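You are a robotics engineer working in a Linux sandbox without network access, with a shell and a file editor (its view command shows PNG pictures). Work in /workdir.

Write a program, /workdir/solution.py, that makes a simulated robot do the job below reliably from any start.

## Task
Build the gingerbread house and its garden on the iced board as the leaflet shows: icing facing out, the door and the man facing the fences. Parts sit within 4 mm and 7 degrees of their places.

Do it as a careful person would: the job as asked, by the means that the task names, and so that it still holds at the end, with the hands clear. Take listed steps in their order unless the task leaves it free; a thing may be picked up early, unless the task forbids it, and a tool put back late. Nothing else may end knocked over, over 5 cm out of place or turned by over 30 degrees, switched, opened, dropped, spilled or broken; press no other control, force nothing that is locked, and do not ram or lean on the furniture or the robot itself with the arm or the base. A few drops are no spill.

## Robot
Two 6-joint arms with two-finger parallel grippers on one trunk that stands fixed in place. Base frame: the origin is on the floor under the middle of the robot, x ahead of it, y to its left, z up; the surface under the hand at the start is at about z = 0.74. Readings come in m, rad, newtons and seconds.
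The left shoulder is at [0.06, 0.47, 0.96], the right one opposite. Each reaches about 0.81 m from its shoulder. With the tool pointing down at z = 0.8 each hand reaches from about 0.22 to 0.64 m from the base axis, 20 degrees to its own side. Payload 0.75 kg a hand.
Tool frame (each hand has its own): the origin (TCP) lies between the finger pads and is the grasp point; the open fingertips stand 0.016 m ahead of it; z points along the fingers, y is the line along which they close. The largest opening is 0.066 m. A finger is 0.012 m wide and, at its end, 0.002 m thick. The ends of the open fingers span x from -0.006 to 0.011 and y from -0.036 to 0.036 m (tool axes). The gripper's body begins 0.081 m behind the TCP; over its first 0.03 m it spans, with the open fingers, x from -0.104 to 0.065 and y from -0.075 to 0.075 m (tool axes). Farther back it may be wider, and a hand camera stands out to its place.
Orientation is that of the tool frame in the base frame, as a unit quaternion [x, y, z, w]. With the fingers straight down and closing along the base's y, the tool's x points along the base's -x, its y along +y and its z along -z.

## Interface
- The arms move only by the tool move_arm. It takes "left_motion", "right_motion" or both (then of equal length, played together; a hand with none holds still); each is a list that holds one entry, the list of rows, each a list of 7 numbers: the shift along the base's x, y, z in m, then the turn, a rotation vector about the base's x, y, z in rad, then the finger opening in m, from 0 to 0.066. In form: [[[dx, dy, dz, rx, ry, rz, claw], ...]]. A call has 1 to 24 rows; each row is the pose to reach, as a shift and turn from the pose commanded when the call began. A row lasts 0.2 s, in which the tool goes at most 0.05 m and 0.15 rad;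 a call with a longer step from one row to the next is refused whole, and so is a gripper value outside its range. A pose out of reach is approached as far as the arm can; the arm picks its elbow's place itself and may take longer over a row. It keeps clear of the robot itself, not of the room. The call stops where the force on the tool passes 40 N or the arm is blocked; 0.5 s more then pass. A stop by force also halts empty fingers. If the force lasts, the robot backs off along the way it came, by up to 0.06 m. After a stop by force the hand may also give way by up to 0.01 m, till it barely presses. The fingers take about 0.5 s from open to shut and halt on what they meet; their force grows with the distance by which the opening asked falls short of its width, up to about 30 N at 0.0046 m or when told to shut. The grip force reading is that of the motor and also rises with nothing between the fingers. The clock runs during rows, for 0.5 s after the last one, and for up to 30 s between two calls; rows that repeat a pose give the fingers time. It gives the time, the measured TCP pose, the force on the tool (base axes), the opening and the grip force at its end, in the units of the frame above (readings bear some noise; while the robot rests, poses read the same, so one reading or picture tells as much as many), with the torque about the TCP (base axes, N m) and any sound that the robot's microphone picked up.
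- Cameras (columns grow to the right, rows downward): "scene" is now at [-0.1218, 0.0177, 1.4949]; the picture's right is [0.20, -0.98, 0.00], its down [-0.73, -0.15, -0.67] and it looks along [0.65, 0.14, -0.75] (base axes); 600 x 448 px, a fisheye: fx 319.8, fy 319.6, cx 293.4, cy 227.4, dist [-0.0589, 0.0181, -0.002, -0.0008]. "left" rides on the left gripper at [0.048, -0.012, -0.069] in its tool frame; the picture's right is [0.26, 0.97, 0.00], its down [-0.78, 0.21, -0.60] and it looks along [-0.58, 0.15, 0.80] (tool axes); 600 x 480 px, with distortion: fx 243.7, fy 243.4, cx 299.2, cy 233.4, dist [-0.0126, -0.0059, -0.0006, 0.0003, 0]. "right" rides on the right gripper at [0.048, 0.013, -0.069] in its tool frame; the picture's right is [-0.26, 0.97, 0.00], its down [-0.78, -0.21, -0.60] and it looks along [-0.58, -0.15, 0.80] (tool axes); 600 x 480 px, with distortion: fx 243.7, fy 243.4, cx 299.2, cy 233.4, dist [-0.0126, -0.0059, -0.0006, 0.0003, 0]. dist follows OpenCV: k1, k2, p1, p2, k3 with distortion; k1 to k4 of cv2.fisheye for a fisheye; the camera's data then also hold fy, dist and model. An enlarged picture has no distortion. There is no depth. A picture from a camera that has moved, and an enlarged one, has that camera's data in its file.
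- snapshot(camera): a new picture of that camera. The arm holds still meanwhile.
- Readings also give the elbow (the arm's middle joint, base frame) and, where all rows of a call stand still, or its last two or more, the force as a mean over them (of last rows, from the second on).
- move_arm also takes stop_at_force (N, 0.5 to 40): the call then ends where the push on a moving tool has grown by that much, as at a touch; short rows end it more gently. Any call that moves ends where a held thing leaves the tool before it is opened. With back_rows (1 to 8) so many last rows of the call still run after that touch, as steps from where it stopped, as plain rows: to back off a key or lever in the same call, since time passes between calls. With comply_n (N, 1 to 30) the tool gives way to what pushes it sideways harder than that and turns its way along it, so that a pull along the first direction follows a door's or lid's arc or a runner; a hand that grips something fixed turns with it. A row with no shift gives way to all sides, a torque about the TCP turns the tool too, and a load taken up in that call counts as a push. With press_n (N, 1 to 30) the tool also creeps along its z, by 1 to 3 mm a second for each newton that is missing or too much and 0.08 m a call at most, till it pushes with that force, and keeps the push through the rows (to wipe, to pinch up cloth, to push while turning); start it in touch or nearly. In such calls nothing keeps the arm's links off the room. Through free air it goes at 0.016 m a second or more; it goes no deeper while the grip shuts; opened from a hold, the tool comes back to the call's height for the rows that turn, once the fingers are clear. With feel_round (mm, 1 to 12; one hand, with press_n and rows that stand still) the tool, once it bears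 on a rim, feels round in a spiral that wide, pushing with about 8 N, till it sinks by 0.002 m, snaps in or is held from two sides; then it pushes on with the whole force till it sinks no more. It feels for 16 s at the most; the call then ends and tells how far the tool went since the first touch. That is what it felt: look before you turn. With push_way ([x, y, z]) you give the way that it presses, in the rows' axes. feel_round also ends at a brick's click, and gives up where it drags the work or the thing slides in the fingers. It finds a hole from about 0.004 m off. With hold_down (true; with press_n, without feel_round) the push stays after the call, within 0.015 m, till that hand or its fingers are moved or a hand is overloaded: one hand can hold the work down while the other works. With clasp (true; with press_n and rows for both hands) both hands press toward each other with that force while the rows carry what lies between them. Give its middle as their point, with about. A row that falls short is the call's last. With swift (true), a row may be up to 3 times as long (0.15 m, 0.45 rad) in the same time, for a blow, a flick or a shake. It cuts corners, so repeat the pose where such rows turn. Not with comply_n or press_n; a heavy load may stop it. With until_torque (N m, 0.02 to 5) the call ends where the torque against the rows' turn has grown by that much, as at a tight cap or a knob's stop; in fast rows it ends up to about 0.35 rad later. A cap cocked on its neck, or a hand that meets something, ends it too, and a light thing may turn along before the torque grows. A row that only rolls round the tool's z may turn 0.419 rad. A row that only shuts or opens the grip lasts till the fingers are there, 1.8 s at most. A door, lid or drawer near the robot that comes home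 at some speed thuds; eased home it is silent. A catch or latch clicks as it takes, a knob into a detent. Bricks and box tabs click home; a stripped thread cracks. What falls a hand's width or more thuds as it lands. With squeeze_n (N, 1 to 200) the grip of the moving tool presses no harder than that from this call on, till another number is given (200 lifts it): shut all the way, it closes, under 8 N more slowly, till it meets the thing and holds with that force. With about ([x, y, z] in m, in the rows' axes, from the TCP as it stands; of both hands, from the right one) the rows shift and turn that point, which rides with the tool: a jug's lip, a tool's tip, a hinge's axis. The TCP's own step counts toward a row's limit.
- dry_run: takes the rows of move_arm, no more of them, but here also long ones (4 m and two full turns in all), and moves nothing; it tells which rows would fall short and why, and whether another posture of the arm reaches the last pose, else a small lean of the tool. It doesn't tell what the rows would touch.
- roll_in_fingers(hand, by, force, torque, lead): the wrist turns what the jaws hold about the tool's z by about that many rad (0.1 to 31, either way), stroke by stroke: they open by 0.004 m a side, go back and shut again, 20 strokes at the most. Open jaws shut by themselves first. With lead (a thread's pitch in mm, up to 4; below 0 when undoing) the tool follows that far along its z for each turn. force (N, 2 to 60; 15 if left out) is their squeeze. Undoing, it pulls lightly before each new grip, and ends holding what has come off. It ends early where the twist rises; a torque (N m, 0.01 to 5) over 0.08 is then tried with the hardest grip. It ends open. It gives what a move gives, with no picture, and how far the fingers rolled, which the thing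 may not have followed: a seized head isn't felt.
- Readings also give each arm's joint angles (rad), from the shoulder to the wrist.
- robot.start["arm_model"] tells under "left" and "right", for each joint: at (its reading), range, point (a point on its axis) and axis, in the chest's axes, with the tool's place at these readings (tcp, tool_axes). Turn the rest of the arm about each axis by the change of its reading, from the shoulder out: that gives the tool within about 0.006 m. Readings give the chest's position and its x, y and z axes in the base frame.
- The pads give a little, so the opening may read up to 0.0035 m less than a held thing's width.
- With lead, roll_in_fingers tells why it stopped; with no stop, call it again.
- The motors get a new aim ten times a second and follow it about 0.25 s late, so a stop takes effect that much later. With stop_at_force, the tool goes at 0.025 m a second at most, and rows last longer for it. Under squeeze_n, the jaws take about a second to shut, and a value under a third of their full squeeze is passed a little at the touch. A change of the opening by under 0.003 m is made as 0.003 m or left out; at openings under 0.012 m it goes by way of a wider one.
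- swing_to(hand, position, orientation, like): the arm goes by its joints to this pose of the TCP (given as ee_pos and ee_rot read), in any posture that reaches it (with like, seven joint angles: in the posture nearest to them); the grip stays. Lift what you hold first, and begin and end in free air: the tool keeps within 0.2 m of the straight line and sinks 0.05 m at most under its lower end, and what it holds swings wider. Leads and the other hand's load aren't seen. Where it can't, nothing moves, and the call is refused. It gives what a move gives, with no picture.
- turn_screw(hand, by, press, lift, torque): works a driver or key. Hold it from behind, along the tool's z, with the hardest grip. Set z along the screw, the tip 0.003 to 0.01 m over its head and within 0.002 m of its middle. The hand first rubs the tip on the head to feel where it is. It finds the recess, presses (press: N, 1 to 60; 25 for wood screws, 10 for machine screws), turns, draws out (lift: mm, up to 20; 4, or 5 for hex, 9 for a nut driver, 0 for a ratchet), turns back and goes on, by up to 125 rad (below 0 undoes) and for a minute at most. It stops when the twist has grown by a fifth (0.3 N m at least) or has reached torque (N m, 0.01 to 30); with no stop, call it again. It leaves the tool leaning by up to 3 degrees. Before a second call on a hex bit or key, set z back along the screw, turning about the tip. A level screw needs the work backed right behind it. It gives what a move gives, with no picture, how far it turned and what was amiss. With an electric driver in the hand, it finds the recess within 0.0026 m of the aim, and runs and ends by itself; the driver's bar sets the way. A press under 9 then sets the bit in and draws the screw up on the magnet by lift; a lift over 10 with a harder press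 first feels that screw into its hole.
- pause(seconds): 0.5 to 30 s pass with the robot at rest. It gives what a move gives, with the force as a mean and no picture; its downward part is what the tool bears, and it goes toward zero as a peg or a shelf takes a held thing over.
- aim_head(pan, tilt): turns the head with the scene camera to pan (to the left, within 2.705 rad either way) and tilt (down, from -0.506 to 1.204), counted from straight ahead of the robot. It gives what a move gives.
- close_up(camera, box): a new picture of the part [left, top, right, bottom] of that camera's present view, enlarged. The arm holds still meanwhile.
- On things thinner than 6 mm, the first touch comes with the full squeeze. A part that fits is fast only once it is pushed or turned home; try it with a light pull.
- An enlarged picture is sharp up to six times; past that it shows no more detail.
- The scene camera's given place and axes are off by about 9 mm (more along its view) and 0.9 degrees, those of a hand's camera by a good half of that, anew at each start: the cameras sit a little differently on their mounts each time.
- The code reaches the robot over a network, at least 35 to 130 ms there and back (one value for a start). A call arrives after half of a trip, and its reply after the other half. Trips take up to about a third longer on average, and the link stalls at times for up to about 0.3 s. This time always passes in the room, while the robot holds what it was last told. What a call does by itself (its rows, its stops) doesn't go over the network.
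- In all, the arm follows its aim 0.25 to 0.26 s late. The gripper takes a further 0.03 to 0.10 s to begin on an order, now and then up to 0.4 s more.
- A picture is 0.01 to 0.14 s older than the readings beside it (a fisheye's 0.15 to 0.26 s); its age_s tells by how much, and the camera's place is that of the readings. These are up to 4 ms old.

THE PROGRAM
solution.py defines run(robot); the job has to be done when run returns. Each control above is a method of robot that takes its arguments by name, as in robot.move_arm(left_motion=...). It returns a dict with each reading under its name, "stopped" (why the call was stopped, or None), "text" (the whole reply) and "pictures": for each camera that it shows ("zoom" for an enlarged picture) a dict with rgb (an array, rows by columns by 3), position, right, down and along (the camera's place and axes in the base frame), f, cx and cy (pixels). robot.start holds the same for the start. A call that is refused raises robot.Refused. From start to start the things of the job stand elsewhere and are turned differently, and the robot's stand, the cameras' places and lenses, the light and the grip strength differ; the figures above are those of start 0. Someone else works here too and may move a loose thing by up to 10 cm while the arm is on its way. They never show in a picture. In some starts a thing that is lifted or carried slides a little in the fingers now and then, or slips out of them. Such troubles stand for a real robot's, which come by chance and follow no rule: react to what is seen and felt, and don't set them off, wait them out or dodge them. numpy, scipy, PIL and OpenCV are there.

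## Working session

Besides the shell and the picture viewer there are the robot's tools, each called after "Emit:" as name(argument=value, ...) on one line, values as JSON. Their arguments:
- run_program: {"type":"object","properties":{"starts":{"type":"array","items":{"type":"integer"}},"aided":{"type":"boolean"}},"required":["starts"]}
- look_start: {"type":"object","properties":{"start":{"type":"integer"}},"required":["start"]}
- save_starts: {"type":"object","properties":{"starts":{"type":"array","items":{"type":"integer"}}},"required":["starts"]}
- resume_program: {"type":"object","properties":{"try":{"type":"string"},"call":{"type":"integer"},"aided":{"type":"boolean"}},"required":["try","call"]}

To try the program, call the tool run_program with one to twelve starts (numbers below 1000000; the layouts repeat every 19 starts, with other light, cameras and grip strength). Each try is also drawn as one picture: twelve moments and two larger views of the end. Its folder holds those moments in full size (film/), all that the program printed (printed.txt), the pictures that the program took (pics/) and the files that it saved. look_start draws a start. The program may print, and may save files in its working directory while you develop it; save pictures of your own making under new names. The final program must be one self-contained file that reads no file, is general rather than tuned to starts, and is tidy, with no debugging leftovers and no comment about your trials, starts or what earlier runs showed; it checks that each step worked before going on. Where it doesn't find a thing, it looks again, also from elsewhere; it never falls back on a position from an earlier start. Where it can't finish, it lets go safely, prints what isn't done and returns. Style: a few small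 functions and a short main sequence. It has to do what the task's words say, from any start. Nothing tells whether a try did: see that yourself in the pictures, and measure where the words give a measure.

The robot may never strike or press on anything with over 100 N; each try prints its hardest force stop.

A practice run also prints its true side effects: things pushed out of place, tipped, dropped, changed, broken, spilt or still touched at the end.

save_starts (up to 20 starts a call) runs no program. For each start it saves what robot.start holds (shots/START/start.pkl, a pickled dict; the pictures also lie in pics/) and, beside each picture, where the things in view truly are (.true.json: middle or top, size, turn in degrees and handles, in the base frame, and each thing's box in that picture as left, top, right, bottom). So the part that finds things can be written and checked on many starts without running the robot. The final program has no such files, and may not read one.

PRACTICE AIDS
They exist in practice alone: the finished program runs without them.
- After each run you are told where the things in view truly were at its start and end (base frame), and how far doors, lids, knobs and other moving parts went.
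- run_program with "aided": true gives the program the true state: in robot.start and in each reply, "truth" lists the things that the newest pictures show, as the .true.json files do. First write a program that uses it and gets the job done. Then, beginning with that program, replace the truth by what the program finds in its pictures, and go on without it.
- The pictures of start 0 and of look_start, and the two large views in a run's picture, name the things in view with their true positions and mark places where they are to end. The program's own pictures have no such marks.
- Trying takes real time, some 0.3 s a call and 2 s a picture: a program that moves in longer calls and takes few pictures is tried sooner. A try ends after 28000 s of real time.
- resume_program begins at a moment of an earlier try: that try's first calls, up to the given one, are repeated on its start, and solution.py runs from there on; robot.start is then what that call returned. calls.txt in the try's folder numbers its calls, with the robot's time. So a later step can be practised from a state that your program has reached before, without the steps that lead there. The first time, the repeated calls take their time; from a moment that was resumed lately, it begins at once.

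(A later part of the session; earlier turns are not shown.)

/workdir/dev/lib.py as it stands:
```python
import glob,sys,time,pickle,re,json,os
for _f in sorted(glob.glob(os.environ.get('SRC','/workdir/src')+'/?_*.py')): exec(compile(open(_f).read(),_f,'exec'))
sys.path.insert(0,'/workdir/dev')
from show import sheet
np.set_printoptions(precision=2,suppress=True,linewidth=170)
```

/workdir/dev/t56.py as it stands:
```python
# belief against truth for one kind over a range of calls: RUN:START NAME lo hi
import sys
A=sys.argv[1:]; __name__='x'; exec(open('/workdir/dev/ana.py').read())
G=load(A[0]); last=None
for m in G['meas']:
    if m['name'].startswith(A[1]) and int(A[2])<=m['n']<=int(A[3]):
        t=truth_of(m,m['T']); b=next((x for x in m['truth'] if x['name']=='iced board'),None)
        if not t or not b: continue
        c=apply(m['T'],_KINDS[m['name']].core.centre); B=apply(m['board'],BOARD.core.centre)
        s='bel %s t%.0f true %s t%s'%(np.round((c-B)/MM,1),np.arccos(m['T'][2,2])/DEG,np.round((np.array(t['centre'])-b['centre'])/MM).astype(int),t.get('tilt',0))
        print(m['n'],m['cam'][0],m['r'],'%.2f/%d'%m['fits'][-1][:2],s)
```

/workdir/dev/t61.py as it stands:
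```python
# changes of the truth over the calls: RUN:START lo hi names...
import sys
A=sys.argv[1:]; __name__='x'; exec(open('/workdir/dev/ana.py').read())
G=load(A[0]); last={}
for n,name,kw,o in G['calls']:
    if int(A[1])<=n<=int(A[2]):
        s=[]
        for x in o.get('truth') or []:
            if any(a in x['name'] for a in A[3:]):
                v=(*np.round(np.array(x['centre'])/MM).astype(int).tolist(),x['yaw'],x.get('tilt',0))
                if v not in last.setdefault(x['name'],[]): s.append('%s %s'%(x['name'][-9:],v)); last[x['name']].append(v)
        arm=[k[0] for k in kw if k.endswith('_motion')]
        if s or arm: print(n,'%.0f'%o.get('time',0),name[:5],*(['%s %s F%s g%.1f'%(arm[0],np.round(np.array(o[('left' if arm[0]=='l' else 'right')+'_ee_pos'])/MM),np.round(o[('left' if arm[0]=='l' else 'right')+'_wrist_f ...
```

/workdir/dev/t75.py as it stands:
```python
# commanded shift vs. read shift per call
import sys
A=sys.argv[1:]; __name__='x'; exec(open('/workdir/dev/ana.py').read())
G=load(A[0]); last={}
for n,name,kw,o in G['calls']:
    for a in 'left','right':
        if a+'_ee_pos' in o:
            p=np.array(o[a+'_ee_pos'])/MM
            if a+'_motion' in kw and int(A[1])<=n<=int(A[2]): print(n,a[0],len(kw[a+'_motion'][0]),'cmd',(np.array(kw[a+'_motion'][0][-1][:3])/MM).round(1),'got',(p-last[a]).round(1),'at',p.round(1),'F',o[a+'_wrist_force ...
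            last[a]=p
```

```bash
cd /workdir; cat src/g_skills.py
```

```text
# ---------------------------------------------------------------- getting to know the table and the arms

def take_view(world, arm, points, merit, but=None):
    """Brings a hand's camera to where it sees most of these points, from a direction of high merit. Tells whether it did."""
    spot = points.mean(0)
    views = np.vstack([viewpoints(world, arm, spot, distance, 0.06, (25, 42, 60, 78)) for distance in (0.23, 0.31, 0.42)])
    eyes = (arm.true_chain(views)[-1] @ arm.camera.local)[:, :3, 3]
    solids = world.obstacles(but, arms=[arm.other])
    shown = np.mean([render(solids, point, eyes - point)[0] > 1 for point in points], 0)
    worth = shown * merit(unit(eyes - spot)) - 0.5 * norm(eyes - spot) - 0.05 * strain(views)
    arm.claw = WIDE
    return (shown > 0.2).any() and attempt(travel, world, arm, views[worth.argmax()])


def peer_at(world, spot, earlier=(), but=None):
    """Brings the camera of an empty hand over a spot, seeing it otherwise than the earlier views; returns that camera, or None."""
    def merit(sights):
        return np.min([norm(np.cross(sights, unit(view.T[:3, 3] - spot))) for view in earlier] or [0], 0) + sights[:, 2]

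    for arm in sorted(world.arms, key=lambda arm: norm(arm.shoulder[:3, 3] - spot)):
        if arm.load is None:
            park(world, arm.other)
            if take_view(world, arm, spot + apply(SPINS[::4], [(0.02, 0, 0.005)])[:, 0], merit, but):
                return arm.camera


def wide_views(world, thing):
    """Views of the table: from the head, from above where a thing was, and from above the rest, what the head can't see first."""
    park(world, *world.arms)
    yield overview(world)
    spots = table_spots(world.table, 0.02, 0.02) + 0.01 * Z
    eye, was = world.scene.T[:3, 3], middle_of(thing)
    hidden = render(world.obstacles(), eye, spots - eye)[0] < 1
    free = render(world.obstacles(), 9 * Z, spots - 9 * Z)[0] > 1
    worth = free * (0.01 + hidden) + 99 * (norm(spots - was) < 0.05)
    while worth.max() > 0:
        near = cdist(spots, spots) < 0.14
        middle = (near @ worth).argmax()
        spot, worth = np.average(spots, 0, near[middle] * worth), worth * ~near[middle]
        if camera := peer_at(world, spot):
            yield world.picture(camera, spot[None], 0.25)


def locate(world, part, spot):
    """Finds how a part lies near a spot, from the head and from close by. Tells whether it is there."""
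    park(world, *world.arms)
    searches, camera, poses = [], world.scene, []
    while camera and len(searches) < 4:
        searches.append(Search(world.picture(camera, spot[None], 1.8 * part.kind.core.radius), [(part.kind.look, HERE)], 3))
        if len(searches) > 1:
            poses = likely_poses(searches, part.kind, spot)
            if not poses or sum(search.covers(poses[0][None])[0] > 0.07 for search in searches) > 1:
                break
            spot = apply(poses[0], part.kind.core.centre)
        camera = peer_at(world, spot, [search.view for search in searches])
    views = [search.view for search in searches]
    support, T = max([(0, None), *((support_for(views, part, T), T) for T in poses)], key=lambda item: item[0])
    if support > 0:
        put_loose(part, T)
        part.known = any([measure(world, view, part) for view in (views[-1], views[0])])
    return part.known


def rest_on_things(world, part):
    """Lifts a part that was found out of what it lies on. In or near a place, it goes with the board."""
    if any(place.kind is part.kind and offset(world, part, place) < 3 for place in PLACES):
        lay(part, world.board, inv(world.board.T) @ part.T, 1)
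    else:
        poses = np.array([at(z=rise) @ part.T for rise in range(6)])
        part.local = poses[clearance(part.kind.core, poses, world.obstacles(part), MM).clip(max=0.5 * MM).argmax()]


def still_there(world, thing):
    """Checks from the head, else from close by, that a thing is about where it was. What is hidden counts as there."""
    if look(world, world.scene, thing)[0]:
        return True
    camera = peer_at(world, middle_of(thing), but=thing)
    if camera is None or look(world, camera, thing)[0] is not False:
        return True
    support = thing.parent
    return bool(support) and try_poses(world, world.picture(camera, corners(thing), 0.03), thing, [thing.local],
                                       lambda part, local: lay(part, support, local, 4))


def find(world, thing, views=None):
    """Looks for a thing where it was and below that, then all over the table, in so many wide views at the most."""
    park(world, *world.arms)
    fixed = thing.kind.steady or thing.parent in (world.board, *world.stands) and attempt(find, world, thing.parent)
    if thing.known and fixed and still_there(world, thing):
        return
    thing.known, was = False, middle_of(thing)
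    if not thing.kind.steady and was[2] > TABLE:
        fall = render(world.obstacles(), was, -Z[None])[0][0] - 10 * MM
        if locate(world, thing, was - max(fall, 0) * Z):
            return rest_on_things(world, thing)
    for view in itertools.islice(wide_views(world, thing), views):
        if thing.kind.steady:
            if seek(world, view, thing):
                return
        else:
            blobs = Search(view, [(thing.kind.look, HERE)], 2).blobs(world.table)
            if any(locate(world, thing, spot) for spot in itertools.islice(blobs, 3)):
                return rest_on_things(world, thing)
    if views is None:
        raise Trouble(f'can\'t find the {thing.kind.name}')


def calibrate(world, arm):
    """Finds how an arm's camera is mounted and how its joints read, from its fingers and the board."""
    arm.claw, tried, good = WIDE, [], 0
    while good < 4:
        views = viewpoints(world, arm, world.board.T[:3, 3], 0.27 if good else 0.35, 0.04 if good else 0.07)
        if len(tried) == 10 or not len(views):
            raise Trouble(f'the {arm.name} camera doesn\'t make out the board')
        novelty = norm(views[:, None] - tried).min(1) if tried else -np.arange(len(views))
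        tried.append(views[np.argmax(novelty if good or not tried else novelty > 0.7)])
        travel(world, arm, tried[-1])
        measure(world, world.picture(arm.camera, apply(arm.hand.T, fingers(WIDE).corners)), arm.hand)
        if look(world, arm.camera, world.board)[0]:
            good += 1
        else:
            find(world, world.board)
    park(world, arm)


def get_ready(world):
    """Seeks the steady things from the head, gets to know both arms, and then finds the loose parts that are in view."""
    park(world, *sorted(world.arms, key=lambda arm: -arm.side * arm.T[1, 3]))
    world.robot.aim_head(pan=0.0, tilt=0.87)
    world.scene.put(None, camera_pose(world.robot.snapshot(camera='scene')['pictures']['scene']), spread((8, 8, 12), 0.9))
    wide = overview(world)
    for tries, thing in itertools.product((3, 5), (world.leaflet, world.board, *world.stands)):
        if not thing.known:
            seek(world, wide, thing, tries)
    for thing in world.board, world.leaflet, *world.stands[:2]:
        if not thing.known:
            find(world, thing)
    for arm in world.arms:
        calibrate(world, arm)
    for part in world.loose:
        attempt(find, world, part, 1)


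# ---------------------------------------------------------------- handling a part

def sight(world, arm, part):
    """Measures a part and what bears it with a hand's camera, else with the head's. From afar a lollipop's stick
    can seem to lie in many ways, so the head can't overrule the hand about it."""
    for camera in arm.camera, world.scene:
        seen = look(world, camera, *filter(None, (part.parent, part)))
        if seen[-1] or seen[0] and part.parent in world.stands and part.kind is not CANDY:
            return
        if seen[-1] is False and part.kind in LOLLIES and part.parent is None:
            break
    raise Trouble(f'the {part.kind.name} isn\'t where it should be')


def holds(arm, width):
    return max(0.6, width - 4.5) < arm.gap < width + 3


def in_hand(arm, local, doubt=1):
    """Notes how the load lies in the hand. It can slide and turn between the pads."""
    pivot, play = inv(local) @ pads(arm.pinch), np.array((4, 6, 4) if arm.load.kind in LOLLIES else (1.2, 2, 1.2))
    arm.load.put(arm.hand, local, spread((doubt, 0.4, doubt), play * (1, doubt, 1), pivot), spread((3, 0.5, 3), 1.3 * play + (1, 3.4, 1), pivot))


def take(world, arm, part, G, pinch):
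    """Grips a part so that the hand lies at G on it. Tells whether it did, or found that this grip won't do."""
    arm.claw, planned = opening(pinch), part.T @ G
    arm.tried.append(planned)
    travel(world, arm, arm.solve(planned @ BACK))
    if abs(arm.gap - arm.claw) > 3:
        arm.grip(arm.claw)
    for back, within in (-25, (3, 2, 6, 3)), (0, (1.5, 1.2, 2.5, 2)):
        sight(world, arm, part)
        change = step_between(planned, part.T @ G)
        if norm(change[:3]) > 4 * MM or norm(change[3:]) > 5 * DEG:
            if not np.isfinite(grip_costs(world, part, way_out(world, part), arm, G[None], [arm.claw])[0, 0]):
                arm.glide(planned @ BACK, 12)
                return False
        arm.settle(part.T @ G @ at(z=back), part.T @ G, within)
    arm.grip(0, pinch.squeeze)
    if not holds(arm, pinch.width):
        raise Trouble(f'the fingers missed the {part.kind.name}')
    arm.load, arm.pinch = part, pinch._replace(skew=0)
    in_hand(arm, askew(pinch) @ inv(G))
    return True


def let_go(arm, push=None):
    """Opens the hand, gives the part a last push, and draws the hand back."""
    arm.grip(opening(arm.pinch))
    arm.load = None
    if push is not None:
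        arm.glide(pose(push) @ arm.hand.T, 3, True)
    arm.glide(arm.hand.T @ at(z=-20), 6)
    arm.glide(arm.hand.T @ at(z=-40), 14)


def check_load(world, arm, *more, around=()):
    """Measures these things and how the load lies in the hand, with both cameras. Tells of each whether it was seen.
    The hand's own camera sees too little of a gable to overrule the head about it."""
    if not holds(arm, arm.pinch.width):
        raise Trouble(f'the {arm.load.kind.name} has left the hand')
    afar, near = (look(world, camera, *more, arm.load, around=around) for camera in (world.scene, arm.camera))
    near[-1] = near[-1] and not (afar[-1] is False and arm.load.kind in GABLES)
    return np.array([afar, near], bool).any(0)


def examine(world, arm):
    """Shows the load to the head's camera to find how it lies in the hand, however far it has turned."""
    part, local, pivot = arm.load, arm.load.local, pads(arm.pinch)
    spot = np.array([0.36, 0.14 * arm.side, 1.0])
    facing = pose(spot, axes(X, (world.scene.T[:3, 3] - spot) * (1 if local[1, 1] < 0 else -1))) @ turn(0, -40 * DEG)
    q = arm.solve(np.array([facing @ turn(0, a) @ turn(2, b) @ turn(1, np.arange(0, 360, 20) * DEG)
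                            for a in np.array([0, 25, -25]) * DEG for b in np.array([0, 30, -30]) * DEG]).reshape(-1, 4, 4))
    q = q[strain(q) < 2]
    q = q[room_of(arm, q, arm.gap, world.obstacles(part), 0.04, part) > 0.03]
    for goal in q[np.argsort(strain(q) + 0.3 * np.abs(q - arm.q) @ LEVERS)][:9:4]:
        travel(world, arm, goal)
        if check_load(world, arm)[0]:
            return
        turned = pivot @ turn(1, np.arange(-90, 91, 15) * DEG) @ inv(pivot) @ local
        if try_poses(world, world.picture(world.scene, corners(part), 0.06), part, turned, lambda _, T: in_hand(arm, T, 6)):
            return
        in_hand(arm, local)


def pick_up(world, arm, part, G, pinch):
    park(world, arm.other)
    if take(world, arm, part, G, pinch):
        for T in way_out(world, part)[1:]:
            arm.glide(T @ inv(part.local), 6, True)
        check_load(world, arm)


def shove(world, arm, part, gap, G, stroke, T):
    """Moves a loose part with the fingertips, by a stroke from the hand's pose G on it, and seeks it near T."""
    park(world, arm.other)
    arm.claw = gap
    arm.tried.append(part.T @ G)
    travel(world, arm, arm.solve(part.T @ G @ BACK))
    for back in -25, 0:
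        sight(world, arm, part)
        arm.settle(part.T @ G @ at(z=back), pose((part.T @ G)[:3, 3]), (2, 2, 1.5, 3))
    start, part.local, part.known = part.T @ G, T, False
    arm.follow([pose(shift) @ start for shift in stroke], True)
    arm.glide(pose(stroke[-1]) @ start @ BACK, 8, True)
    find(world, part)


def hand_over(world, giver, part, q, G, pinch):
    travel(world, giver, q)
    if not check_load(world, giver)[0]:
        examine(world, giver)
        travel(world, giver, q)
    if take(world, giver.other, part, G, pinch):
        let_go(giver)
        park(world, giver)
        check_load(world, giver.other)


def witness(world, arm, T):
    """Brings the idle hand's camera to watch the load, when that is at T: from the working hand's side, but a roof
    from across its ridge, along which it has the least play. Returns the cameras gained."""
    def merit(sights):
        if arm.load.kind is ROOF:
            return 1.1 - np.abs(sights @ T[:3, 1]).clip(0.2)
        return 0.3 + np.abs(sights @ arm.hand.T[:3, 1]).clip(max=0.7)

    points = apply(T, arm.load.kind.core.points[::len(arm.load.kind.core.points) // 12])
    return [arm.other.camera] if take_view(world, arm.other, points, merit, arm.load) else []


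def insert(world, arm, place, S):
    """Brings the load from the start of a place's way to its end. A foot is worked into its slot with a little sway,
    since it sticks on the chamfer. Where that fails, it goes back the way it came; after two such jams it aims a little aside."""
    def hand(T):
        return footing(world, place) @ at(y=(0, 0, 1.2, -1.2)[world.jams % 4]) @ T @ S @ inv(part.local)

    def measure_all():
        around = [apply(frame, part.kind.core.corners)]
        if not any([look(world, camera, world.board, *bearers(world, place), part, around=around)[-1] for camera in cameras]):
            raise Trouble(f'the {part.kind.name} has shifted in the hand')

    def push(share, pace, sway):
        """Pushes on to this share of the way from its end; returns how many mm the part is still from the end."""
        arm.glide(hand(blend(end, entry, share)), pace, True, sway * MM * frame[:3, :2].T)
        measure_all()
        error = twist_of(inv(frame) @ part.T @ inv(footing(world, place) @ end @ S) @ frame)
        if norm(error[:2]) > 4 * MM or norm(error[3:]) > 4.5 * DEG or not holds(arm, arm.pinch.width):
            raise Trouble(f'the {part.kind.name} goes askew')
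        return error[2] / MM

    part, (end, entry) = arm.load, place.way[:2]
    frame = footing(world, place) @ pose(end[:3, 3], axes(entry[:3, 3] - end[:3, 3], Y))
    slotted = on_foot(part.kind, end)
    cameras = [*witness(world, arm, footing(world, place) @ entry @ S), world.scene, arm.camera]
    try:
        for k in range(len(place.way) - 2, 0, -1):
            if k in (1, len(place.way) - 2):
                arm.settle(hand(place.way[k]), frame, (3, 3, 5, 3))
                measure_all()
                arm.settle(hand(place.way[k]), frame, (1.3, 0.5 if part.kind is ROOF else 1.3, 3, 1.5), 4)
            else:
                arm.glide(hand(place.way[k]), 3, True)
        if not (any(push(0.3, 0.7 if slotted else 3, sway * slotted) < 8 for sway in (1.3, 1.9, 2.4)) and push(-0.1, 3, 0) < 4.5):
            raise Trouble(f'the {part.kind.name} doesn\'t go in')
    except Trouble:
        for T in place.way[k:]:
            arm.glide(hand(T), 5, True)
        in_hand(arm, part.local, 2)
        world.jams += 1
        raise
    world.jams = 0


def put_down(world, arm, part, place, S):
    """Brings a part into a place, and lets go."""
    def hover():
        travel(world, arm, arm.solve(footing(world, place) @ place.way[-1] @ S @ inv(part.local)))
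        around = [apply(world.board.T @ place.local, part.kind.core.corners)]
        return check_load(world, arm, world.board, *bearers(world, place), around=around)

    park(world, arm.other)
    seen = hover()
    if not seen[0]:
        inspect(world)
    if not seen[-1]:
        examine(world, arm)
    arm.tried.append(footing(world, place) @ place.way[0] @ S @ inv(part.local))
    if too_early(world, place) or np.isinf(held_costs(world, arm, [place])[0, np.abs(part.kind.turns - S).sum((1, 2)).argmin()]):
        return
    if not (seen[0] and seen[-1]):
        hover()
    insert(world, arm, place, S)
    seat = footing(world, place) @ place.local
    tips = apply(inv(seat) @ arm.hand.T, TIP * MM * Z)[1] + np.sign(place.lean[1, 2]) * (opening(arm.pinch) - arm.pinch.width) / 2 * MM
    lay(part, world.board, inv(world.board.T) @ seat @ S, 0.7)
    let_go(arm, None if place.lean is HERE else -tips * seat[:3, 1])
    sight(world, arm, part)


# ---------------------------------------------------------------- choosing what to do next

def misfit(world, part, place):
    """How far a part is from a place, where 1 is the most that will do."""
    if not part.known or part.kind is not place.kind or world.holder(part):
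        return np.inf
    return offset(world, part, place)


def offset(world, part, place):
    seat = world.board.T @ place.local
    return max(norm(apply(seat, part.kind.core.centre) - middle_of(part)) / (3.3 * MM), angle_between(part.kind, seat, part.T) / (4.2 * DEG))


def way_out(world, part):
    """The poses through which a part is lifted from where it lies."""
    for place in PLACES:
        if place.kind is part.kind and offset(world, part, place) < 3:
            return world.board.T @ place.way @ inv(world.board.T @ place.local) @ part.T
    return straight(part.kind, part.T, 14).way


def held_costs(world, arm, places):
    """What it costs to put the load down as it is held, at each of these places (rows) in each of its turns."""
    grip = inv(arm.load.local)[None], [opening(arm.pinch)]
    return np.array([grip_costs(world, arm.load, way_in(world, place), arm, *grip)[:, 0] + place.cost for place in places])


def plan_pick(world, part, value, least):
    """A gable or wall that no hand reaches squarely is gripped askew."""
    grips, step = grips_of(part.kind), None
    for skew, (k, arm) in itertools.product((0, 5, -5, 13, -13) if part.kind in (*GABLES, SIDE) else (0,), enumerate(world.arms)):
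        if (costs := value[k] + 0.6 * abs(skew)).min() < least:
            pinches = [pinch._replace(skew=skew) for pinch in grips.pinches]
            poses = grips.poses @ np.array([*map(askew, pinches)])
            costs = costs + grip_costs(world, part, way_out(world, part), arm, poses, np.array([*map(opening, pinches)]))
            if skew:
                costs[:, ~fits(part.kind, poses, opening(pinches[0]))] = np.inf
            if costs.min() < least:
                least, (turned, grip) = costs.min(), np.unravel_index(costs.argmin(), costs.shape)
                step = pick_up, arm, part, part.kind.turns[turned] @ poses[grip], pinches[grip]
    return step


def plan_shove(world, part):
    """A part that no grip gets hold of is pushed toward free ground and easy reach. A push past its middle turns it."""
    points, middle, obstacles = apply(part.T, part.kind.core.points), middle_of(part), world.obstacles(part)
    size, grips = part.kind.core.radius, np.vstack(part.kind.turns[:2, None] @ grips_of(part.kind).poses)
    slants = np.array([HERE, *(S @ turn(0, angle * DEG) @ inv(S) for S in SPINS[::2] for angle in (18, 35))])
    least, step = np.inf, None
    for (ahead, aside, _), share in itertools.product(SPINS[::2, :3, :3].swapaxes(1, 2), (0, 0.4, -0.4, 0.65, -0.65)):
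        rim = points[np.abs((points - middle) @ aside - share * size) < FORK / 2 * MM]
        touch = rim[(rim @ ahead + 0.3 * rim[:, 2]).argmin()] if len(rim) else middle
        spin = np.cross(touch - middle, ahead)[2] * Z / (0.3 * size ** 2 + norm(touch - middle) ** 2)
        poses = np.array([pose(touch + length * ahead, rot(spin * length)) @ pose(-touch) @ part.T for length in (0, 0.02, 0.04, 0.06)])
        room = clearance(part.kind.core, at(z=6) @ poses, obstacles[1:], 0.04)
        if room.min() < min(room[0], 0) or inland(world.table, apply(poses[-1], part.kind.core.centre)) < 0.07:
            continue
        wrists = poses[-1] @ grips @ inv(WRIST)
        reach = min((norm(wrists[:, :3, 3] - arm.shoulder[:3, 3]).clip(0.5) + 0.5 * wrists[:, 2, 2]).min() for arm in world.arms)
        tip = touch - 16 * MM * ahead + (max(1.5 * MM, TABLE + 2.5 * MM - touch[2])) * Z
        hands = np.vstack([pose(tip) @ slants @ pose(R=axes(-Z, s * aside)) @ at(-finger_middle(TIP), 0, -TIP) for s in (1, -1)])
        hands = hands[fits(part.kind, inv(part.T) @ hands, FORK)]
        stroke = np.r_[5:76:5, 75, 70, 65][:, None] * MM * ahead
        way = np.array([*(pose(length * ahead) @ hands for length in (0, 0.025, 0.05, 0.075)), pose(stroke[-1]) @ hands @ BACK])
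        for arm in world.arms if len(hands) else ():
            costs = stance_costs(arm, way, np.full(len(hands), FORK), obstacles) + 200 * (reach - room[-1])
            if costs.min() < least:
                least, step = costs.min(), (shove, arm, part, FORK, inv(part.T) @ hands[costs.argmin()], stroke, poses[-1])
    return step


def plan_drag(world, part):
    """A flat part that lies too far off for a grip is drawn nearer with the shut fingertips: by a roof's peg hole,
    or by its near end, on which they have to stand steeply to get a hold."""
    arm = min(world.arms, key=lambda arm: norm(arm.shoulder[:3, 3] - middle_of(part)))
    spot, obstacles = np.r_[middle_of(part)[:2], TABLE + 4 * MM], world.obstacles(part)
    if norm((arm.shoulder[:3, 3] - spot)[:2]) < 0.68 or part.kind.round:
        return None
    home, least, step = unit((arm.shoulder[:3, 3] - spot) * (1, 1, 0)), np.inf, None
    rim = spot + home * (0.2 - render([(part.kind.core, part.T)], spot + 0.2 * home, -home[None])[0][0])
    holes = apply(part.T, np.outer((46, -46, 46, -46), MM * Y) + 4 * MM * Z) if part.kind is ROOF else ()
    catches = [*zip(holes, (0.9, 0.9, 0.75, 0.75), [11] * 4), *((rim - inset * MM * home, 1.3, 6) for inset in (20, 12))]
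    for (point, slope, depth), length, angle in itertools.product(catches, (50, 30), (0, 25, -25, 50, -50)):
        shift, slant = length * MM * rot(angle * DEG * Z) @ home, pose(R=axes(-home - slope * Z, np.cross(home, Z)))
        hands = pose(point + 7 * MM * Z) @ turn(2, np.array([0, 10, -10, 22, -22]) * DEG) @ slant @ at(-8.4, 0, -TIP)
        costs = stance_costs(arm, np.array([hands, pose(shift) @ hands]), np.full(5, NIB), obstacles) - depth - 500 * shift @ home
        costs += strain(arm.solve(at(z=-depth) @ hands))
        if costs.min() < least and clearance(part.kind.core, (pose(shift) @ part.T)[None], obstacles[1:], 0.01) > 3 * MM:
            stroke = np.outer(np.linspace(-0.15, 1.15, 22).clip(0, 1), shift) + np.outer(np.r_[-3, [-depth] * 19, -3, 3], MM * Z)
            least, step = costs.min(), (shove, arm, part, NIB, inv(part.T) @ hands[costs.argmin()], stroke, pose(shift) @ part.T)
    return step


def plan_put(world, arm, places, limit):
    costs = held_costs(world, arm, places)
    where, turned = np.unravel_index(costs.argmin(), costs.shape)
    return (put_down, arm, arm.load, places[where], arm.load.kind.turns[turned]) if costs.min() < limit else None


def plan_carry(world, arm, places, value, limit):
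    part, grips, least = arm.load, grips_of(arm.load.kind), min(limit, held_costs(world, arm, places).min())
    handed = value[world.arms.index(arm.other)] + swap_costs(part.kind, part.kind.turns @ inv(part.local), grips.poses).min(0)
    for grip in np.argsort(handed)[:25]:
        if handed[grip] < least and (found := meeting(world, part, arm, grip)):
            return hand_over, arm, part, *found, grips.pinches[grip]
    return plan_put(world, arm, places, limit)


def plan(world, part, place):
    """The next step (a function and its arguments) that brings a part nearer to its place, or None."""
    arm, goals, stops = world.holder(part), list(leanings(place)), []
    if arm and (step := plan_put(world, arm, goals, 2 * HAND_OVER)):
        return step
    for more in (choices := list(free_places(world, part))):
        (value, stops), limit = costs_to_go(world, part, goals, stops + more), np.inf if more is choices[-1] else RASH
        if step := plan_carry(world, arm, goals + stops, value, limit) if arm else plan_pick(world, part, value, limit):
            return step
    return None if part.parent else plan_drag(world, part) or plan_shove(world, part)


def attempt(job, world, *arguments):
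    """Does a job; tells whether it went without trouble."""
    try:
        job(world, *arguments)
        return True
    except (Trouble, world.robot.Refused) as error:
        print(error)
        return False


def note_losses(world):
    """Tells whether a load has left a hand."""
    emptied = [arm for arm in world.arms if arm.load and not holds(arm, arm.pinch.width)]
    for arm in emptied:
        put_loose(arm.load, arm.load.T)
        arm.load.known, arm.load = False, None
    return bool(emptied)


def recover(world, part):
    """Draws the empty hands back, and looks for the part if no hand holds it. If it fell, it may have hit others."""
    fell = note_losses(world)
    for arm in world.arms:
        if arm.load is None and np.abs(arm.q - arm.home).max() > 0.1:
            arm.grip(max(arm.claw, min(WIDE, arm.gap + 12), 20))
            park(world, arm)
    if not world.holder(part):
        find(world, part)
    if fell:
        inspect(world)


def fill(world, place):
    """Brings a part that isn't in a place of its own to this one. Where that can't be done now, it is left for later."""
    def spare(part):
        return part.kind is place.kind and all(other is place or misfit(world, part, other) > 3 for other in PLACES)

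    part = min(filter(spare, world.things), key=lambda part: norm(part.T[:3, 3] - (world.board.T @ place.local)[:3, 3]))
    sure, stuck = part in world.present() and part.parent is not world.board, 0
    for arm in world.arms:
        arm.tried.clear()
    for _ in range(20):
        if not sure and not attempt(recover, world, part):
            stuck += 1
        elif is_filled(world, place):
            return
        elif too_early(world, place):
            break
        elif step := plan(world, part, place):
            sure = attempt(step[0], world, *step[1:])
        else:
            print(f'no grip gets the {part.kind.name} to its place')
            sure, stuck = False, stuck + 1
        if stuck > 1:
            break
    clear_hands(world)


def is_filled(world, place, limit=1):
    return any(misfit(world, part, place) <= limit for part in world.things)


def due(world, steps=STEPS):
    """The open places of the first step that isn't done. Where three tries did no better, nearly right has to do."""
    for step in steps:
        if places := [place for place in step if not is_filled(world, place, 1 if world.misses[id(place)] < 3 else 3)]:
            return places


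def too_early(world, place):
    """Tells whether a roof at this place would cover a wall or gable that has to be set right."""
    return place.kind is ROOF and bearers(world, place) and due(world, STEPS[:2])


def inspect(world):
    """Checks from the head that all parts on the board are still as they were put."""
    find(world, world.board)
    for part in world.carried_by(world.board):
        if look(world, world.scene, part)[0] is False:
            attempt(find, world, part)


def clear_hands(world):
    """Lays down what a hand still holds, and draws both back."""
    for arm, _ in itertools.product(world.arms, range(3)):
        note_losses(world)
        if arm.load and (step := plan_put(world, arm, list(itertools.chain(*free_places(world, arm.load))), np.inf)):
            attempt(put_down, world, *step[1:])
    park(world, *world.arms)


def build(world):
    """Takes the leaflet's steps in their order. It inspects the work after each step and each part of the house."""
    get_ready(world)
    for _ in range(4 * len(PLACES)):
        if not (places := due(world)):
            return
        place = min(places, key=lambda place: world.misses[id(place)])
        if world.misses[id(place)] == 3:
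            raise Trouble(f'the {place.kind.name} doesn\'t get to its place')
        fill(world, place)
        if len(places) == 1 or bearers(world, place):
            inspect(world)
        world.misses[id(place)] += not is_filled(world, place)


def run(robot):
    world = World(robot)
    attempt(build, world)
    attempt(clear_hands, world)
    missing = [place.kind.name for place in PLACES if not is_filled(world, place)]
    print('Not done: ' + ', '.join(missing) if missing else 'All parts are in their places.')
```

```bash
cd /workdir/dev; timeout 200 python ana.py 024:193 ls 432 480 | cut -c1-170 | head -70; timeout 200 python t56.py 024:193 candy 400 900 | head -40
```

```text
412:n432 s roof + 0.81/450 d0.2,0.1
#432 pick_up right candy stick
413:n434 r candy res + 0.84/214 0.83/210 d0.3,0.0 | 414:n434 r candy sti + 0.93/250 d0.2,0.1 | 415:n436 r candy res + 0.80/193 d0.1,0.0 | 416:n436 r candy sti + 0.93/263 
#442 put_down right candy stick
419:n446 s iced boar + 0.84/196 d0.0,0.0 | 420:n446 s door gabl + 0.92/383 d0.0,0.0 | 421:n446 s window ga none 0.00/8 | 422:n446 s candy sti* none 0.00/0 | 423:n447 r ic
#477 pick_up right tree
473:n479 r trimmings + 0.78/245 d0.1,0.0 | 474:n479 r tree + 0.71/238 d0.1,0.0
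434 r True 0.83/210 bel [  42.7 -452.1   -9. ] t0 true [  43 -451   -8] t0
434 r True 0.93/250 bel [  42.8 -452.2    2.8] t90 true [  43 -451    2] t90
436 r True 0.80/193 bel [  42.7 -452.1   -9.1] t0 true [  43 -451   -8] t0
436 r True 0.93/263 bel [  42.8 -452.2    2.7] t90 true [  43 -451    2] t90
441 s True 0.88/109 bel [  40.6 -451.    42. ] t89 true [  42 -450   42] t89
442 r True 0.90/207 bel [  41.  -451.2   41.9] t90 true [  42 -450   42] t90
446 s None 0.00/0 bel [ 33.5   1.1 159.4] t90 true [ 34   1 161] t90
447 r True 0.87/261 bel [ 33.6   0.9 159.7] t90 true [ 34   1 161] t90
451 l True 0.93/222 bel [ 34.4   0.3 136.6] t90 true [ 34   0 137] t90
452 s None 0.00/0 bel [ 34.4   0.3 136.6] t90 true [ 34   0 137] t90
453 r True 0.93/228 bel [ 34.1  -0.1 136.4] t90 true [ 34   0 137] t90
455 l True 0.94/215 bel [ 34.7  -0.  129.4] t90 true [ 35   1 130] t90
456 s None 0.00/0 bel [ 34.7  -0.  129.4] t90 true [ 35   1 130] t90
457 r True 0.94/223 bel [ 34.7   0.2 129.4] t90 true [ 35   1 130] t90
459 l True 0.90/114 bel [ 35.2   1.9 126.9] t90 true [ 35   2 128] t90
460 s None 0.00/0 bel [ 35.2   1.9 126.9] t90 true [ 35   2 127] t90
461 r True 0.89/219 bel [ 35.2   1.9 126.8] t90 true [ 35   2 127] t90
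465 r True 0.97/164 bel [ 33.5  -0.8 125.1] t92 true [ 32  -1 125] t90
475 s True 0.97/248 bel [ 33.1  -0.7 124.8] t91 true [ 32  -1 125] t90
663 s True 0.97/247 bel [ 33.   -0.7 124.7] t91 true [ 31  -1 125] t90
789 s True 0.98/247 bel [ 33.   -0.7 124.6] t91 true [ 31  -1 125] t90
```

```bash
cd /workdir/dev; timeout 200 python t61.py 024:193 440 478 candy | cut -c1-200; timeout 100 python t75.py 024:193 452 476 | cut -c1-220; cat /workdir/src/d_arm.py
```

```text
440 838 move_ r [ 511. -494.  805.] F[ 0. -0. -2.] g12.5 ndy stick (504, -492, 798, -105.0, 89); andy rest (505, -492, 748, -105.0, 0)
442 0 close ndy stick (504, -492, 798, -105.0, 90)
443 841 move_ r [ 533. -498.  897.] F[ 1.  0. -2.] g12.5 ndy stick (527, -496, 887, -105.0, 100)
444 845 move_ r [ 568. -280.  903.] F[-5. -2. -1.] g12.5 ndy stick (569, -286, 893, -8.0, 107)
445 849 move_ r [486. -39. 925.] F[-3. -3.  0.] g12.5 ndy stick (496, -41, 917, 90.0, 90)
448 854 move_ l [ 424.  328. 1036.] F[0. 0. 2.] g65.5 ndy stick (496, -40, 917, 90.0, 90)
449 858 move_ l [450. 124. 953.] F[0. 0. 1.] g65.5 
450 860 move_ r [486. -40. 902.] F[0. 1. 1.] g12.5 ndy stick (496, -42, 893, 90.0, 90)
454 864 move_ r [487. -39. 895.] F[-3. -3.  0.] g12.5 ndy stick (497, -41, 886, 90.0, 90)
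458 867 move_ r [487. -38. 893.] F[-0.  2.  4.] g12.5 ndy stick (497, -40, 884, 90.0, 90)
460 0 close ndy stick (497, -40, 883, 90.0, 90)
462 870 move_ r [484. -35. 892.] F[-1.  0.  3.] g22.3 ndy stick (495, -41, 882, 91.0, 90)
463 871 move_ r [477. -35. 908.] F[ 4.  5. -1.] g22.3 ndy stick (494, -43, 881, 90.0, 90)
464 873 move_ r [461. -36. 944.] F[ 1.  1. -2.] g22.3 
466 878 move_ l [ 427.  328. 1032.] F[-1.  0. -1.] g65.5 
467 882 move_ l [ 221.  620. 1081.] F[-1.  0. -2.] g65.5 
468 886 move_ r [ 478. -471. 1058.] F[4. 1. 0.] g22.3 
469 889 move_ r [ 220. -620. 1079.] F[ 2. -1.  1.] g22.3 
478 899 move_ r [ 565. -346.  865.] F[-5. -0.  0.] g18.3 
454 r 5 cmd [ 2.   3.2 -1.7] got [ 0.5  0.1 -7. ] at [486.8 -39.4 895.2] F [-3.4, -3.4, 0.1] q [ 0.78  0.96 -0.29  1.13]
458 r 4 cmd [-2.2 -2.7 -8.7] got [ 0.5  1.6 -2.5] at [487.3 -37.8 892.7] F [-0.5, 2.2, 3.7] q [ 0.78  0.96 -0.3   1.12]
462 r 1 cmd [0. 0. 0.] got [-2.8  3.  -0.8] at [484.5 -34.8 891.9] F [-1.1, 0.1, 2.7] q [ 0.78  0.96 -0.29  1.11]
463 r 6 cmd [-12.6   6.4  37.9] got [-7.4 -0.3 16.6] at [477.1 -35.1 908.5] F [4.1, 5.2, -0.7] q [ 0.75  0.98 -0.29  1.14]
464 r 5 cmd [-14.9   0.4  39.2] got [-15.8  -1.1  36. ] at [461.3 -36.2 944.5] F [0.6, 1.0, -1.8] q [ 0.68  0.98 -0.29  1.2 ]
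466 l 14 cmd [-24.1 204.8  89.6] got [-23.  203.2  82.4] at [ 426.7  327.6 1032.2] F [-0.7, 0.2, -1.3] q [0.05 1.98 1.15 1.34]
467 l 14 cmd [-206.5  293.4   42.8] got [-206.1  292.6   48.8] at [ 220.6  620.2 1081. ] F [-0.6, 0.3, -2.0] q [-0.46  1.94  0.    1.66]
468 r 16 cmd [  12.8 -438.    95.6] got [  16.7 -435.3  109.5] at [ 478.2 -471.  1058. ] F [4.5, 0.7, 0.3] q [ 0.1   1.46 -0.14  1.44]
469 r 15 cmd [-256.  -148.5   14.7] got [-258.6 -148.6   21.5] at [ 219.6 -619.6 1079.5] F [2.3, -0.9, 0.6] q [-0.46  1.95 -0.    1.65]


# ---------------------------------------------------------------- what the robot believes

class Belief:
    """A Kalman filter over the errors of all frames."""

    def __init__(self):
        self.frames, self.P = [], np.zeros((0, 0))

    def between(self, camera, thing):
        """How the errors twist a thing as the camera sees it, and that twist's covariance."""
        H = adjoint(inv(thing.T)) @ (thing.jacobian() - camera.jacobian())
        return H, H @ self.P @ H.T

    def update(self, H, information, pull, final):
        gain = self.P @ H.T @ inv(np.eye(6) + information @ H @ self.P @ H.T)
        for frame in self.frames:
            frame.correct(gain[frame.index] @ pull)
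        if final:
            self.P = self.P - gain @ information @ H @ self.P
            self.P = (self.P + self.P.T) / 2


class Frame:
    """A pose that is estimated in its parent's frame. doubt is the covariance of its error, a twist in its own
    axes; slack is that of what may happen to it unseen, and leeway what the pictures since the last move leave of that."""

    def __init__(self, belief, parent=None, local=HERE, doubt=0, kind=None):
        self.belief, self.kind, self.index = belief, kind, slice(len(belief.P), len(belief.P) + 6)
        belief.frames.append(self)
        belief.P = np.pad(belief.P, (0, 6))
        self.put(parent, local, doubt)
        self.known = kind is None

    def put(self, parent, local, doubt, slack=np.zeros((6, 6))):
        self.parent, self.local, self.slack, self.leeway, self.known = parent, local, slack, slack, True
        self.belief.P[self.index] = self.belief.P[:, self.index] = 0
        self.belief.P[self.index, self.index] = doubt

    @property
    def T(self):
        return self.parent.T @ self.local if self.parent else self.local

    def twists(self):
        return adjoint(self.T)

    def jacobian(self):
        J = self.parent.jacobian() if self.parent else np.zeros((6, len(self.belief.P)))
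        J[:, self.index] = self.twists()
        return J

    def correct(self, change):
        self.local = self.local @ nudge(change)

    def fade(self, keep, doubt):
        """Forgets a part of the error that was found, which is new each time."""
        P = self.belief.P
        P[self.index] *= keep
        P[:, self.index] *= keep
        P[self.index, self.index] += (1 - keep ** 2) * doubt
        self.local = nudge(keep * twist_of(self.local))


# ---------------------------------------------------------------- the arms

AXES = 2, 1, 1, 2, 1, 2
LINKS = at(), at(), at(60, 0, 300), at(z=300), at(), at()
WRIST = at(z=199.7)
MASSES = ((0.79, 1, at(20, 0, 200)), (0.32, 2, at(z=105)), (0.41, 2, at(z=250)), (0.115, 4, at(z=47)), (0.75, 5, at(-12, 0, 100)))
LOWER, UPPER = np.array([-3, -1.7, 0.5, -2.6, 0.25, -2.95]), np.array([3, 1.2, 2.8, 2.6, 2.1, 2.95])
LEVERS = np.array([0.7, 0.7, 0.5, 0.25, 0.25, 0.15])  # about how far each joint moves the hand, a radian
PLAY = np.array([0.13, 0.24, 0.15, 0.08, 0.13, 0.12]) * DEG  # how far friction lets an unloaded joint trail its aim
DROOP = np.array([0, 0.146, 0.126, 0.65, 0.32, 0.66]) * DEG  # how far each joint yields, a newton metre
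WOBBLE = spread(0.8, 0.45, at(z=-150))  # the part of the hand's error that changes with the posture
WIDE, FORK, NIB = 66, 24, 3  # the fingers' openings for looking, for pushing and for dragging


def camera_pose(picture):
    return pose(picture['position'], axes(picture['along'], picture['down']))


def strain(q):
    """How near joint angles are to their limits; infinite beyond them."""
    room = np.minimum(q - LOWER, UPPER - q)
    return np.where((room > 0).all(-1), 2 * (np.clip(1 - room / 0.5, 0, 1) ** 2).sum(-1), np.inf)


class Arm(Frame):
    """The tool's frame as the joint angles q give it; its errors are those of the joints' readings."""

    def __init__(self, robot, belief, name, side):
        base = Frame(belief, None, HERE, spread(3, (0.3, 0.3, 0.4), at(450, 0, 800)))
        super().__init__(belief, base, HERE, np.diag(np.array([1.5, 0.7, 0.7, 3, 2, 4]) * DEG) ** 2)
        self.robot, self.name, self.side, self.offsets, self.way = robot, name, side, np.zeros(6), np.zeros(6)
        self.shoulder, self.signs = at(60, 470 * side, 960), np.array([-side, 1, 1, -side, 1, -side])
        self.note(robot.start)
        self.hand = Frame(belief, self, HERE, WOBBLE)
        self.camera = Frame(belief, self.hand, inv(self.local) @ camera_pose(robot.start['pictures'][name]), spread((3.5, 3.5, 5.5), 0.5))
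        self.camera.name, self.camera.gains = name, [np.ones(3)]
        self.palm, self.lens = palm(side)
        self.aim, self.claw = self.rest(self.q)[0], min(self.gap, WIDE)
        self.other, self.load, self.pinch, self.tried = None, None, None, []
        self.home = self.angles(pose((0.22, 0.62 * side, 1.08), axes(-Z, Y)))

    def chain(self, q):
        """The frames of the six joints and of the tool."""
        frames = [self.shoulder]
        for k in range(6):
            frames.append(frames[-1] @ LINKS[k] @ turn(AXES[k], self.signs[k] * q[..., k]))
        return frames[1:] + [frames[-1] @ WRIST]

    def angles(self, T):
        """The joint angles that put the tool at T; not numbers where it is out of reach."""
        x, y, z = np.moveaxis((inv(self.shoulder) @ T @ inv(WRIST))[..., :3, 3], -1, 0)
        upper, fore, kink = np.hypot(0.06, 0.3), 0.3, np.arctan2(0.06, 0.3)
        cosine = (x * x + y * y + z * z - upper ** 2 - fore ** 2) / (2 * upper * fore)
        bend, heading = np.arccos(np.where(np.abs(cosine) <= 1, cosine, np.nan)), np.arctan2(y, x)
        lean = np.arctan2(np.hypot(x, y), z) - np.arctan2(fore * np.sin(bend), upper + fore * np.cos(bend))
        M = turn(1, -lean - bend) @ turn(2, -heading) @ T
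        return self.signs * np.stack([heading, lean - kink, bend + kink, np.arctan2(M[..., 1, 2], M[..., 0, 2]),
                                      np.arccos(M[..., 2, 2].clip(-1, 1)), np.arctan2(M[..., 2, 1], -M[..., 2, 0])], -1)

    def solve(self, T):
        """The readings of the joints with which the hand is truly at T."""
        return self.angles(inv(self.parent.T) @ T @ inv(self.hand.local)) - self.offsets

    def true_chain(self, q):
        return [self.parent.T @ T for T in self.chain(q + self.offsets)]

    def pivots(self, frames):
        """A point on each joint's axis, and that axis."""
        return np.array([T[:3, 3] for T in frames[:6]]), np.array([s * T[:3, k] for T, k, s in zip(frames, AXES, self.signs)])

    def twists(self):
        points, ways = self.pivots(self.true_chain(self.q))
        return np.vstack([np.cross(points, ways).T, ways.T])

    def correct(self, change):
        self.offsets = self.offsets + change
        self.local = self.chain(self.q + self.offsets)[-1]

    def rest(self, q):
        """The aim with which their weight alone would leave the joints at q, and how far friction lets them trail it."""
        frames = self.chain(q)
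        points, ways = self.pivots(frames)
        droop = DROOP * sum((np.cross((frames[k] @ centre)[:3, 3] - points, -9.81 * mass * Z) * ways).sum(1) * (np.arange(6) <= k)
                            for mass, k, centre in MASSES)
        return q - droop, PLAY + 0.5 * np.abs(droop)

    def bodies(self, q, gap):
        """The arm's solids with their poses at these joint angles; the fingers come first."""
        frames = self.true_chain(q)
        hand = frames[6] @ self.hand.local
        return [(fingers(round(gap)), hand), (self.lens, hand), (self.palm, hand), (FOREARM, frames[2]), (UPPER_ARM, frames[1])]

    def note(self, reply):
        read = pose(reply[self.name + '_ee_pos'], Rotation.from_quat(reply[self.name + '_ee_rot']).as_matrix())
        joints = np.delete(reply[self.name + '_joint angles'], 2)
        q = self.angles(read)
        self.q, self.gap = q if np.abs(q - joints).max() < 0.05 else joints, reply[self.name + '_finger_gap'] / MM
        self.correct(0)

    def play(self, aims, touching, **options):
        """Sends rows that aim at these joint angles. In free air, where the joints stop tells what they truly aim at."""
        before, start = self.q, self.chain(self.aim)[-1]
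        rows = [[*map(float, step_between(start, T)), float(self.claw * MM)] for T in self.chain(aims)[-1]]
        reply = self.robot.move_arm(**{self.name + '_motion': [rows]}, **options)
        self.note(reply)
        self.other.note(reply)
        (free, play), moved, self.aim = self.rest(self.q), self.q - before, aims[-1]
        for frame in self.belief.frames:
            frame.leeway = frame.slack
        self.hand.fade(np.exp(-(np.abs(moved) @ LEVERS / 0.4) ** 2), WOBBLE)
        if reply['stopped'] or 'out of reach' in reply['text']:
            self.aim = free
            raise Trouble(f'the {self.name} arm stopped: {reply["stopped"] or "out of reach"}')
        if not touching:
            seen = np.where(np.abs(moved) > 1 * DEG, free + play * np.sign(self.way), np.clip(self.aim, free - play, free + play))
            self.aim = self.aim + 0.3 * np.clip(seen - self.aim, -0.7 * DEG, 0.7 * DEG)

    def drive(self, path, pause, touching=False):
        """Goes through these joint angles, one a row, aiming past them by what friction and weight take away.
        The first rows only take up the joints' play."""
        steps, aims = np.diff([self.q, *path], axis=0), []
        for q, step in zip([self.q] * pause + list(path), [steps[0]] * pause + list(steps)):
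            free, play = self.rest(q)
            self.way = np.where(np.abs(step) * LEVERS * len(path) > 0.25 * MM, np.sign(step), self.way)
            aims.append(free + play * self.way)
        for chunk in np.array_split(aims, (len(aims) + 23) // 24):
            self.play(chunk, touching or len(aims) > 24)

    def sweep(self, goal):
        """Moves by the joints, slowing down toward the end."""
        path = np.linspace(self.q, goal, 200)
        tool = self.chain(path)[-1]
        rows = np.cumsum([max(norm(s[:3]) / 0.034, norm(s[3:]) / 0.11) for s in map(step_between, tool, tool[1:])])
        n = int(rows[-1] + 0.8) + 1
        shares = np.cumsum([*[1] * (n - 1), 0.3])
        self.drive(path[1:][np.searchsorted(rows, shares / shares[-1] * rows[-1]).clip(max=198)], 1)

    def follow(self, poses, touching):
        """Aims the hand at these poses, one a row."""
        path = self.solve(np.array(poses))
        if not np.abs(np.diff([self.q, *path], axis=0)).max() < 0.5 or path[:, 2].min() < 0.4:
            raise Trouble(f'the {self.name} arm can\'t reach')
        self.drive(path, 2, touching)

    def glide(self, T, pace, touching=False, sway=np.zeros((2, 3))):
        """Moves the hand in a straight line, by `pace` mm a row. On its way it circles on the two half-axes of `sway`."""
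        start = self.hand.T
        step = step_between(start, T)
        n = int(max(norm(step[:3]), 0.2 * norm(step[3:])) / (pace * MM)) + 1
        self.follow([pose(min(1, k / 2, (n - k) / 2) * np.array([np.cos(k), np.sin(k)]) @ sway) @ blend(start, T, k / n)
                     for k in range(1, n + 1)], touching)

    def settle(self, T, frame, within, tries=3):
        """Glides to T through free air, and corrects till the hand misses it by no more than `within`:
        mm along the axes of the frame, and degrees."""
        def miss():
            error = twist_of(inv(frame) @ self.hand.T @ inv(T) @ frame)
            return np.abs(np.r_[error[:3] / MM, norm(error[3:]) / DEG] / within).max()

        for _ in range(tries):
            if miss() > 1:
                self.glide(T, 6)
        if miss() > 3:
            raise Trouble(f'something holds the {self.name} hand back')

    def grip(self, gap, squeeze=5):
        self.claw = gap
        self.play(self.aim[None], True, squeeze_n=squeeze)
```

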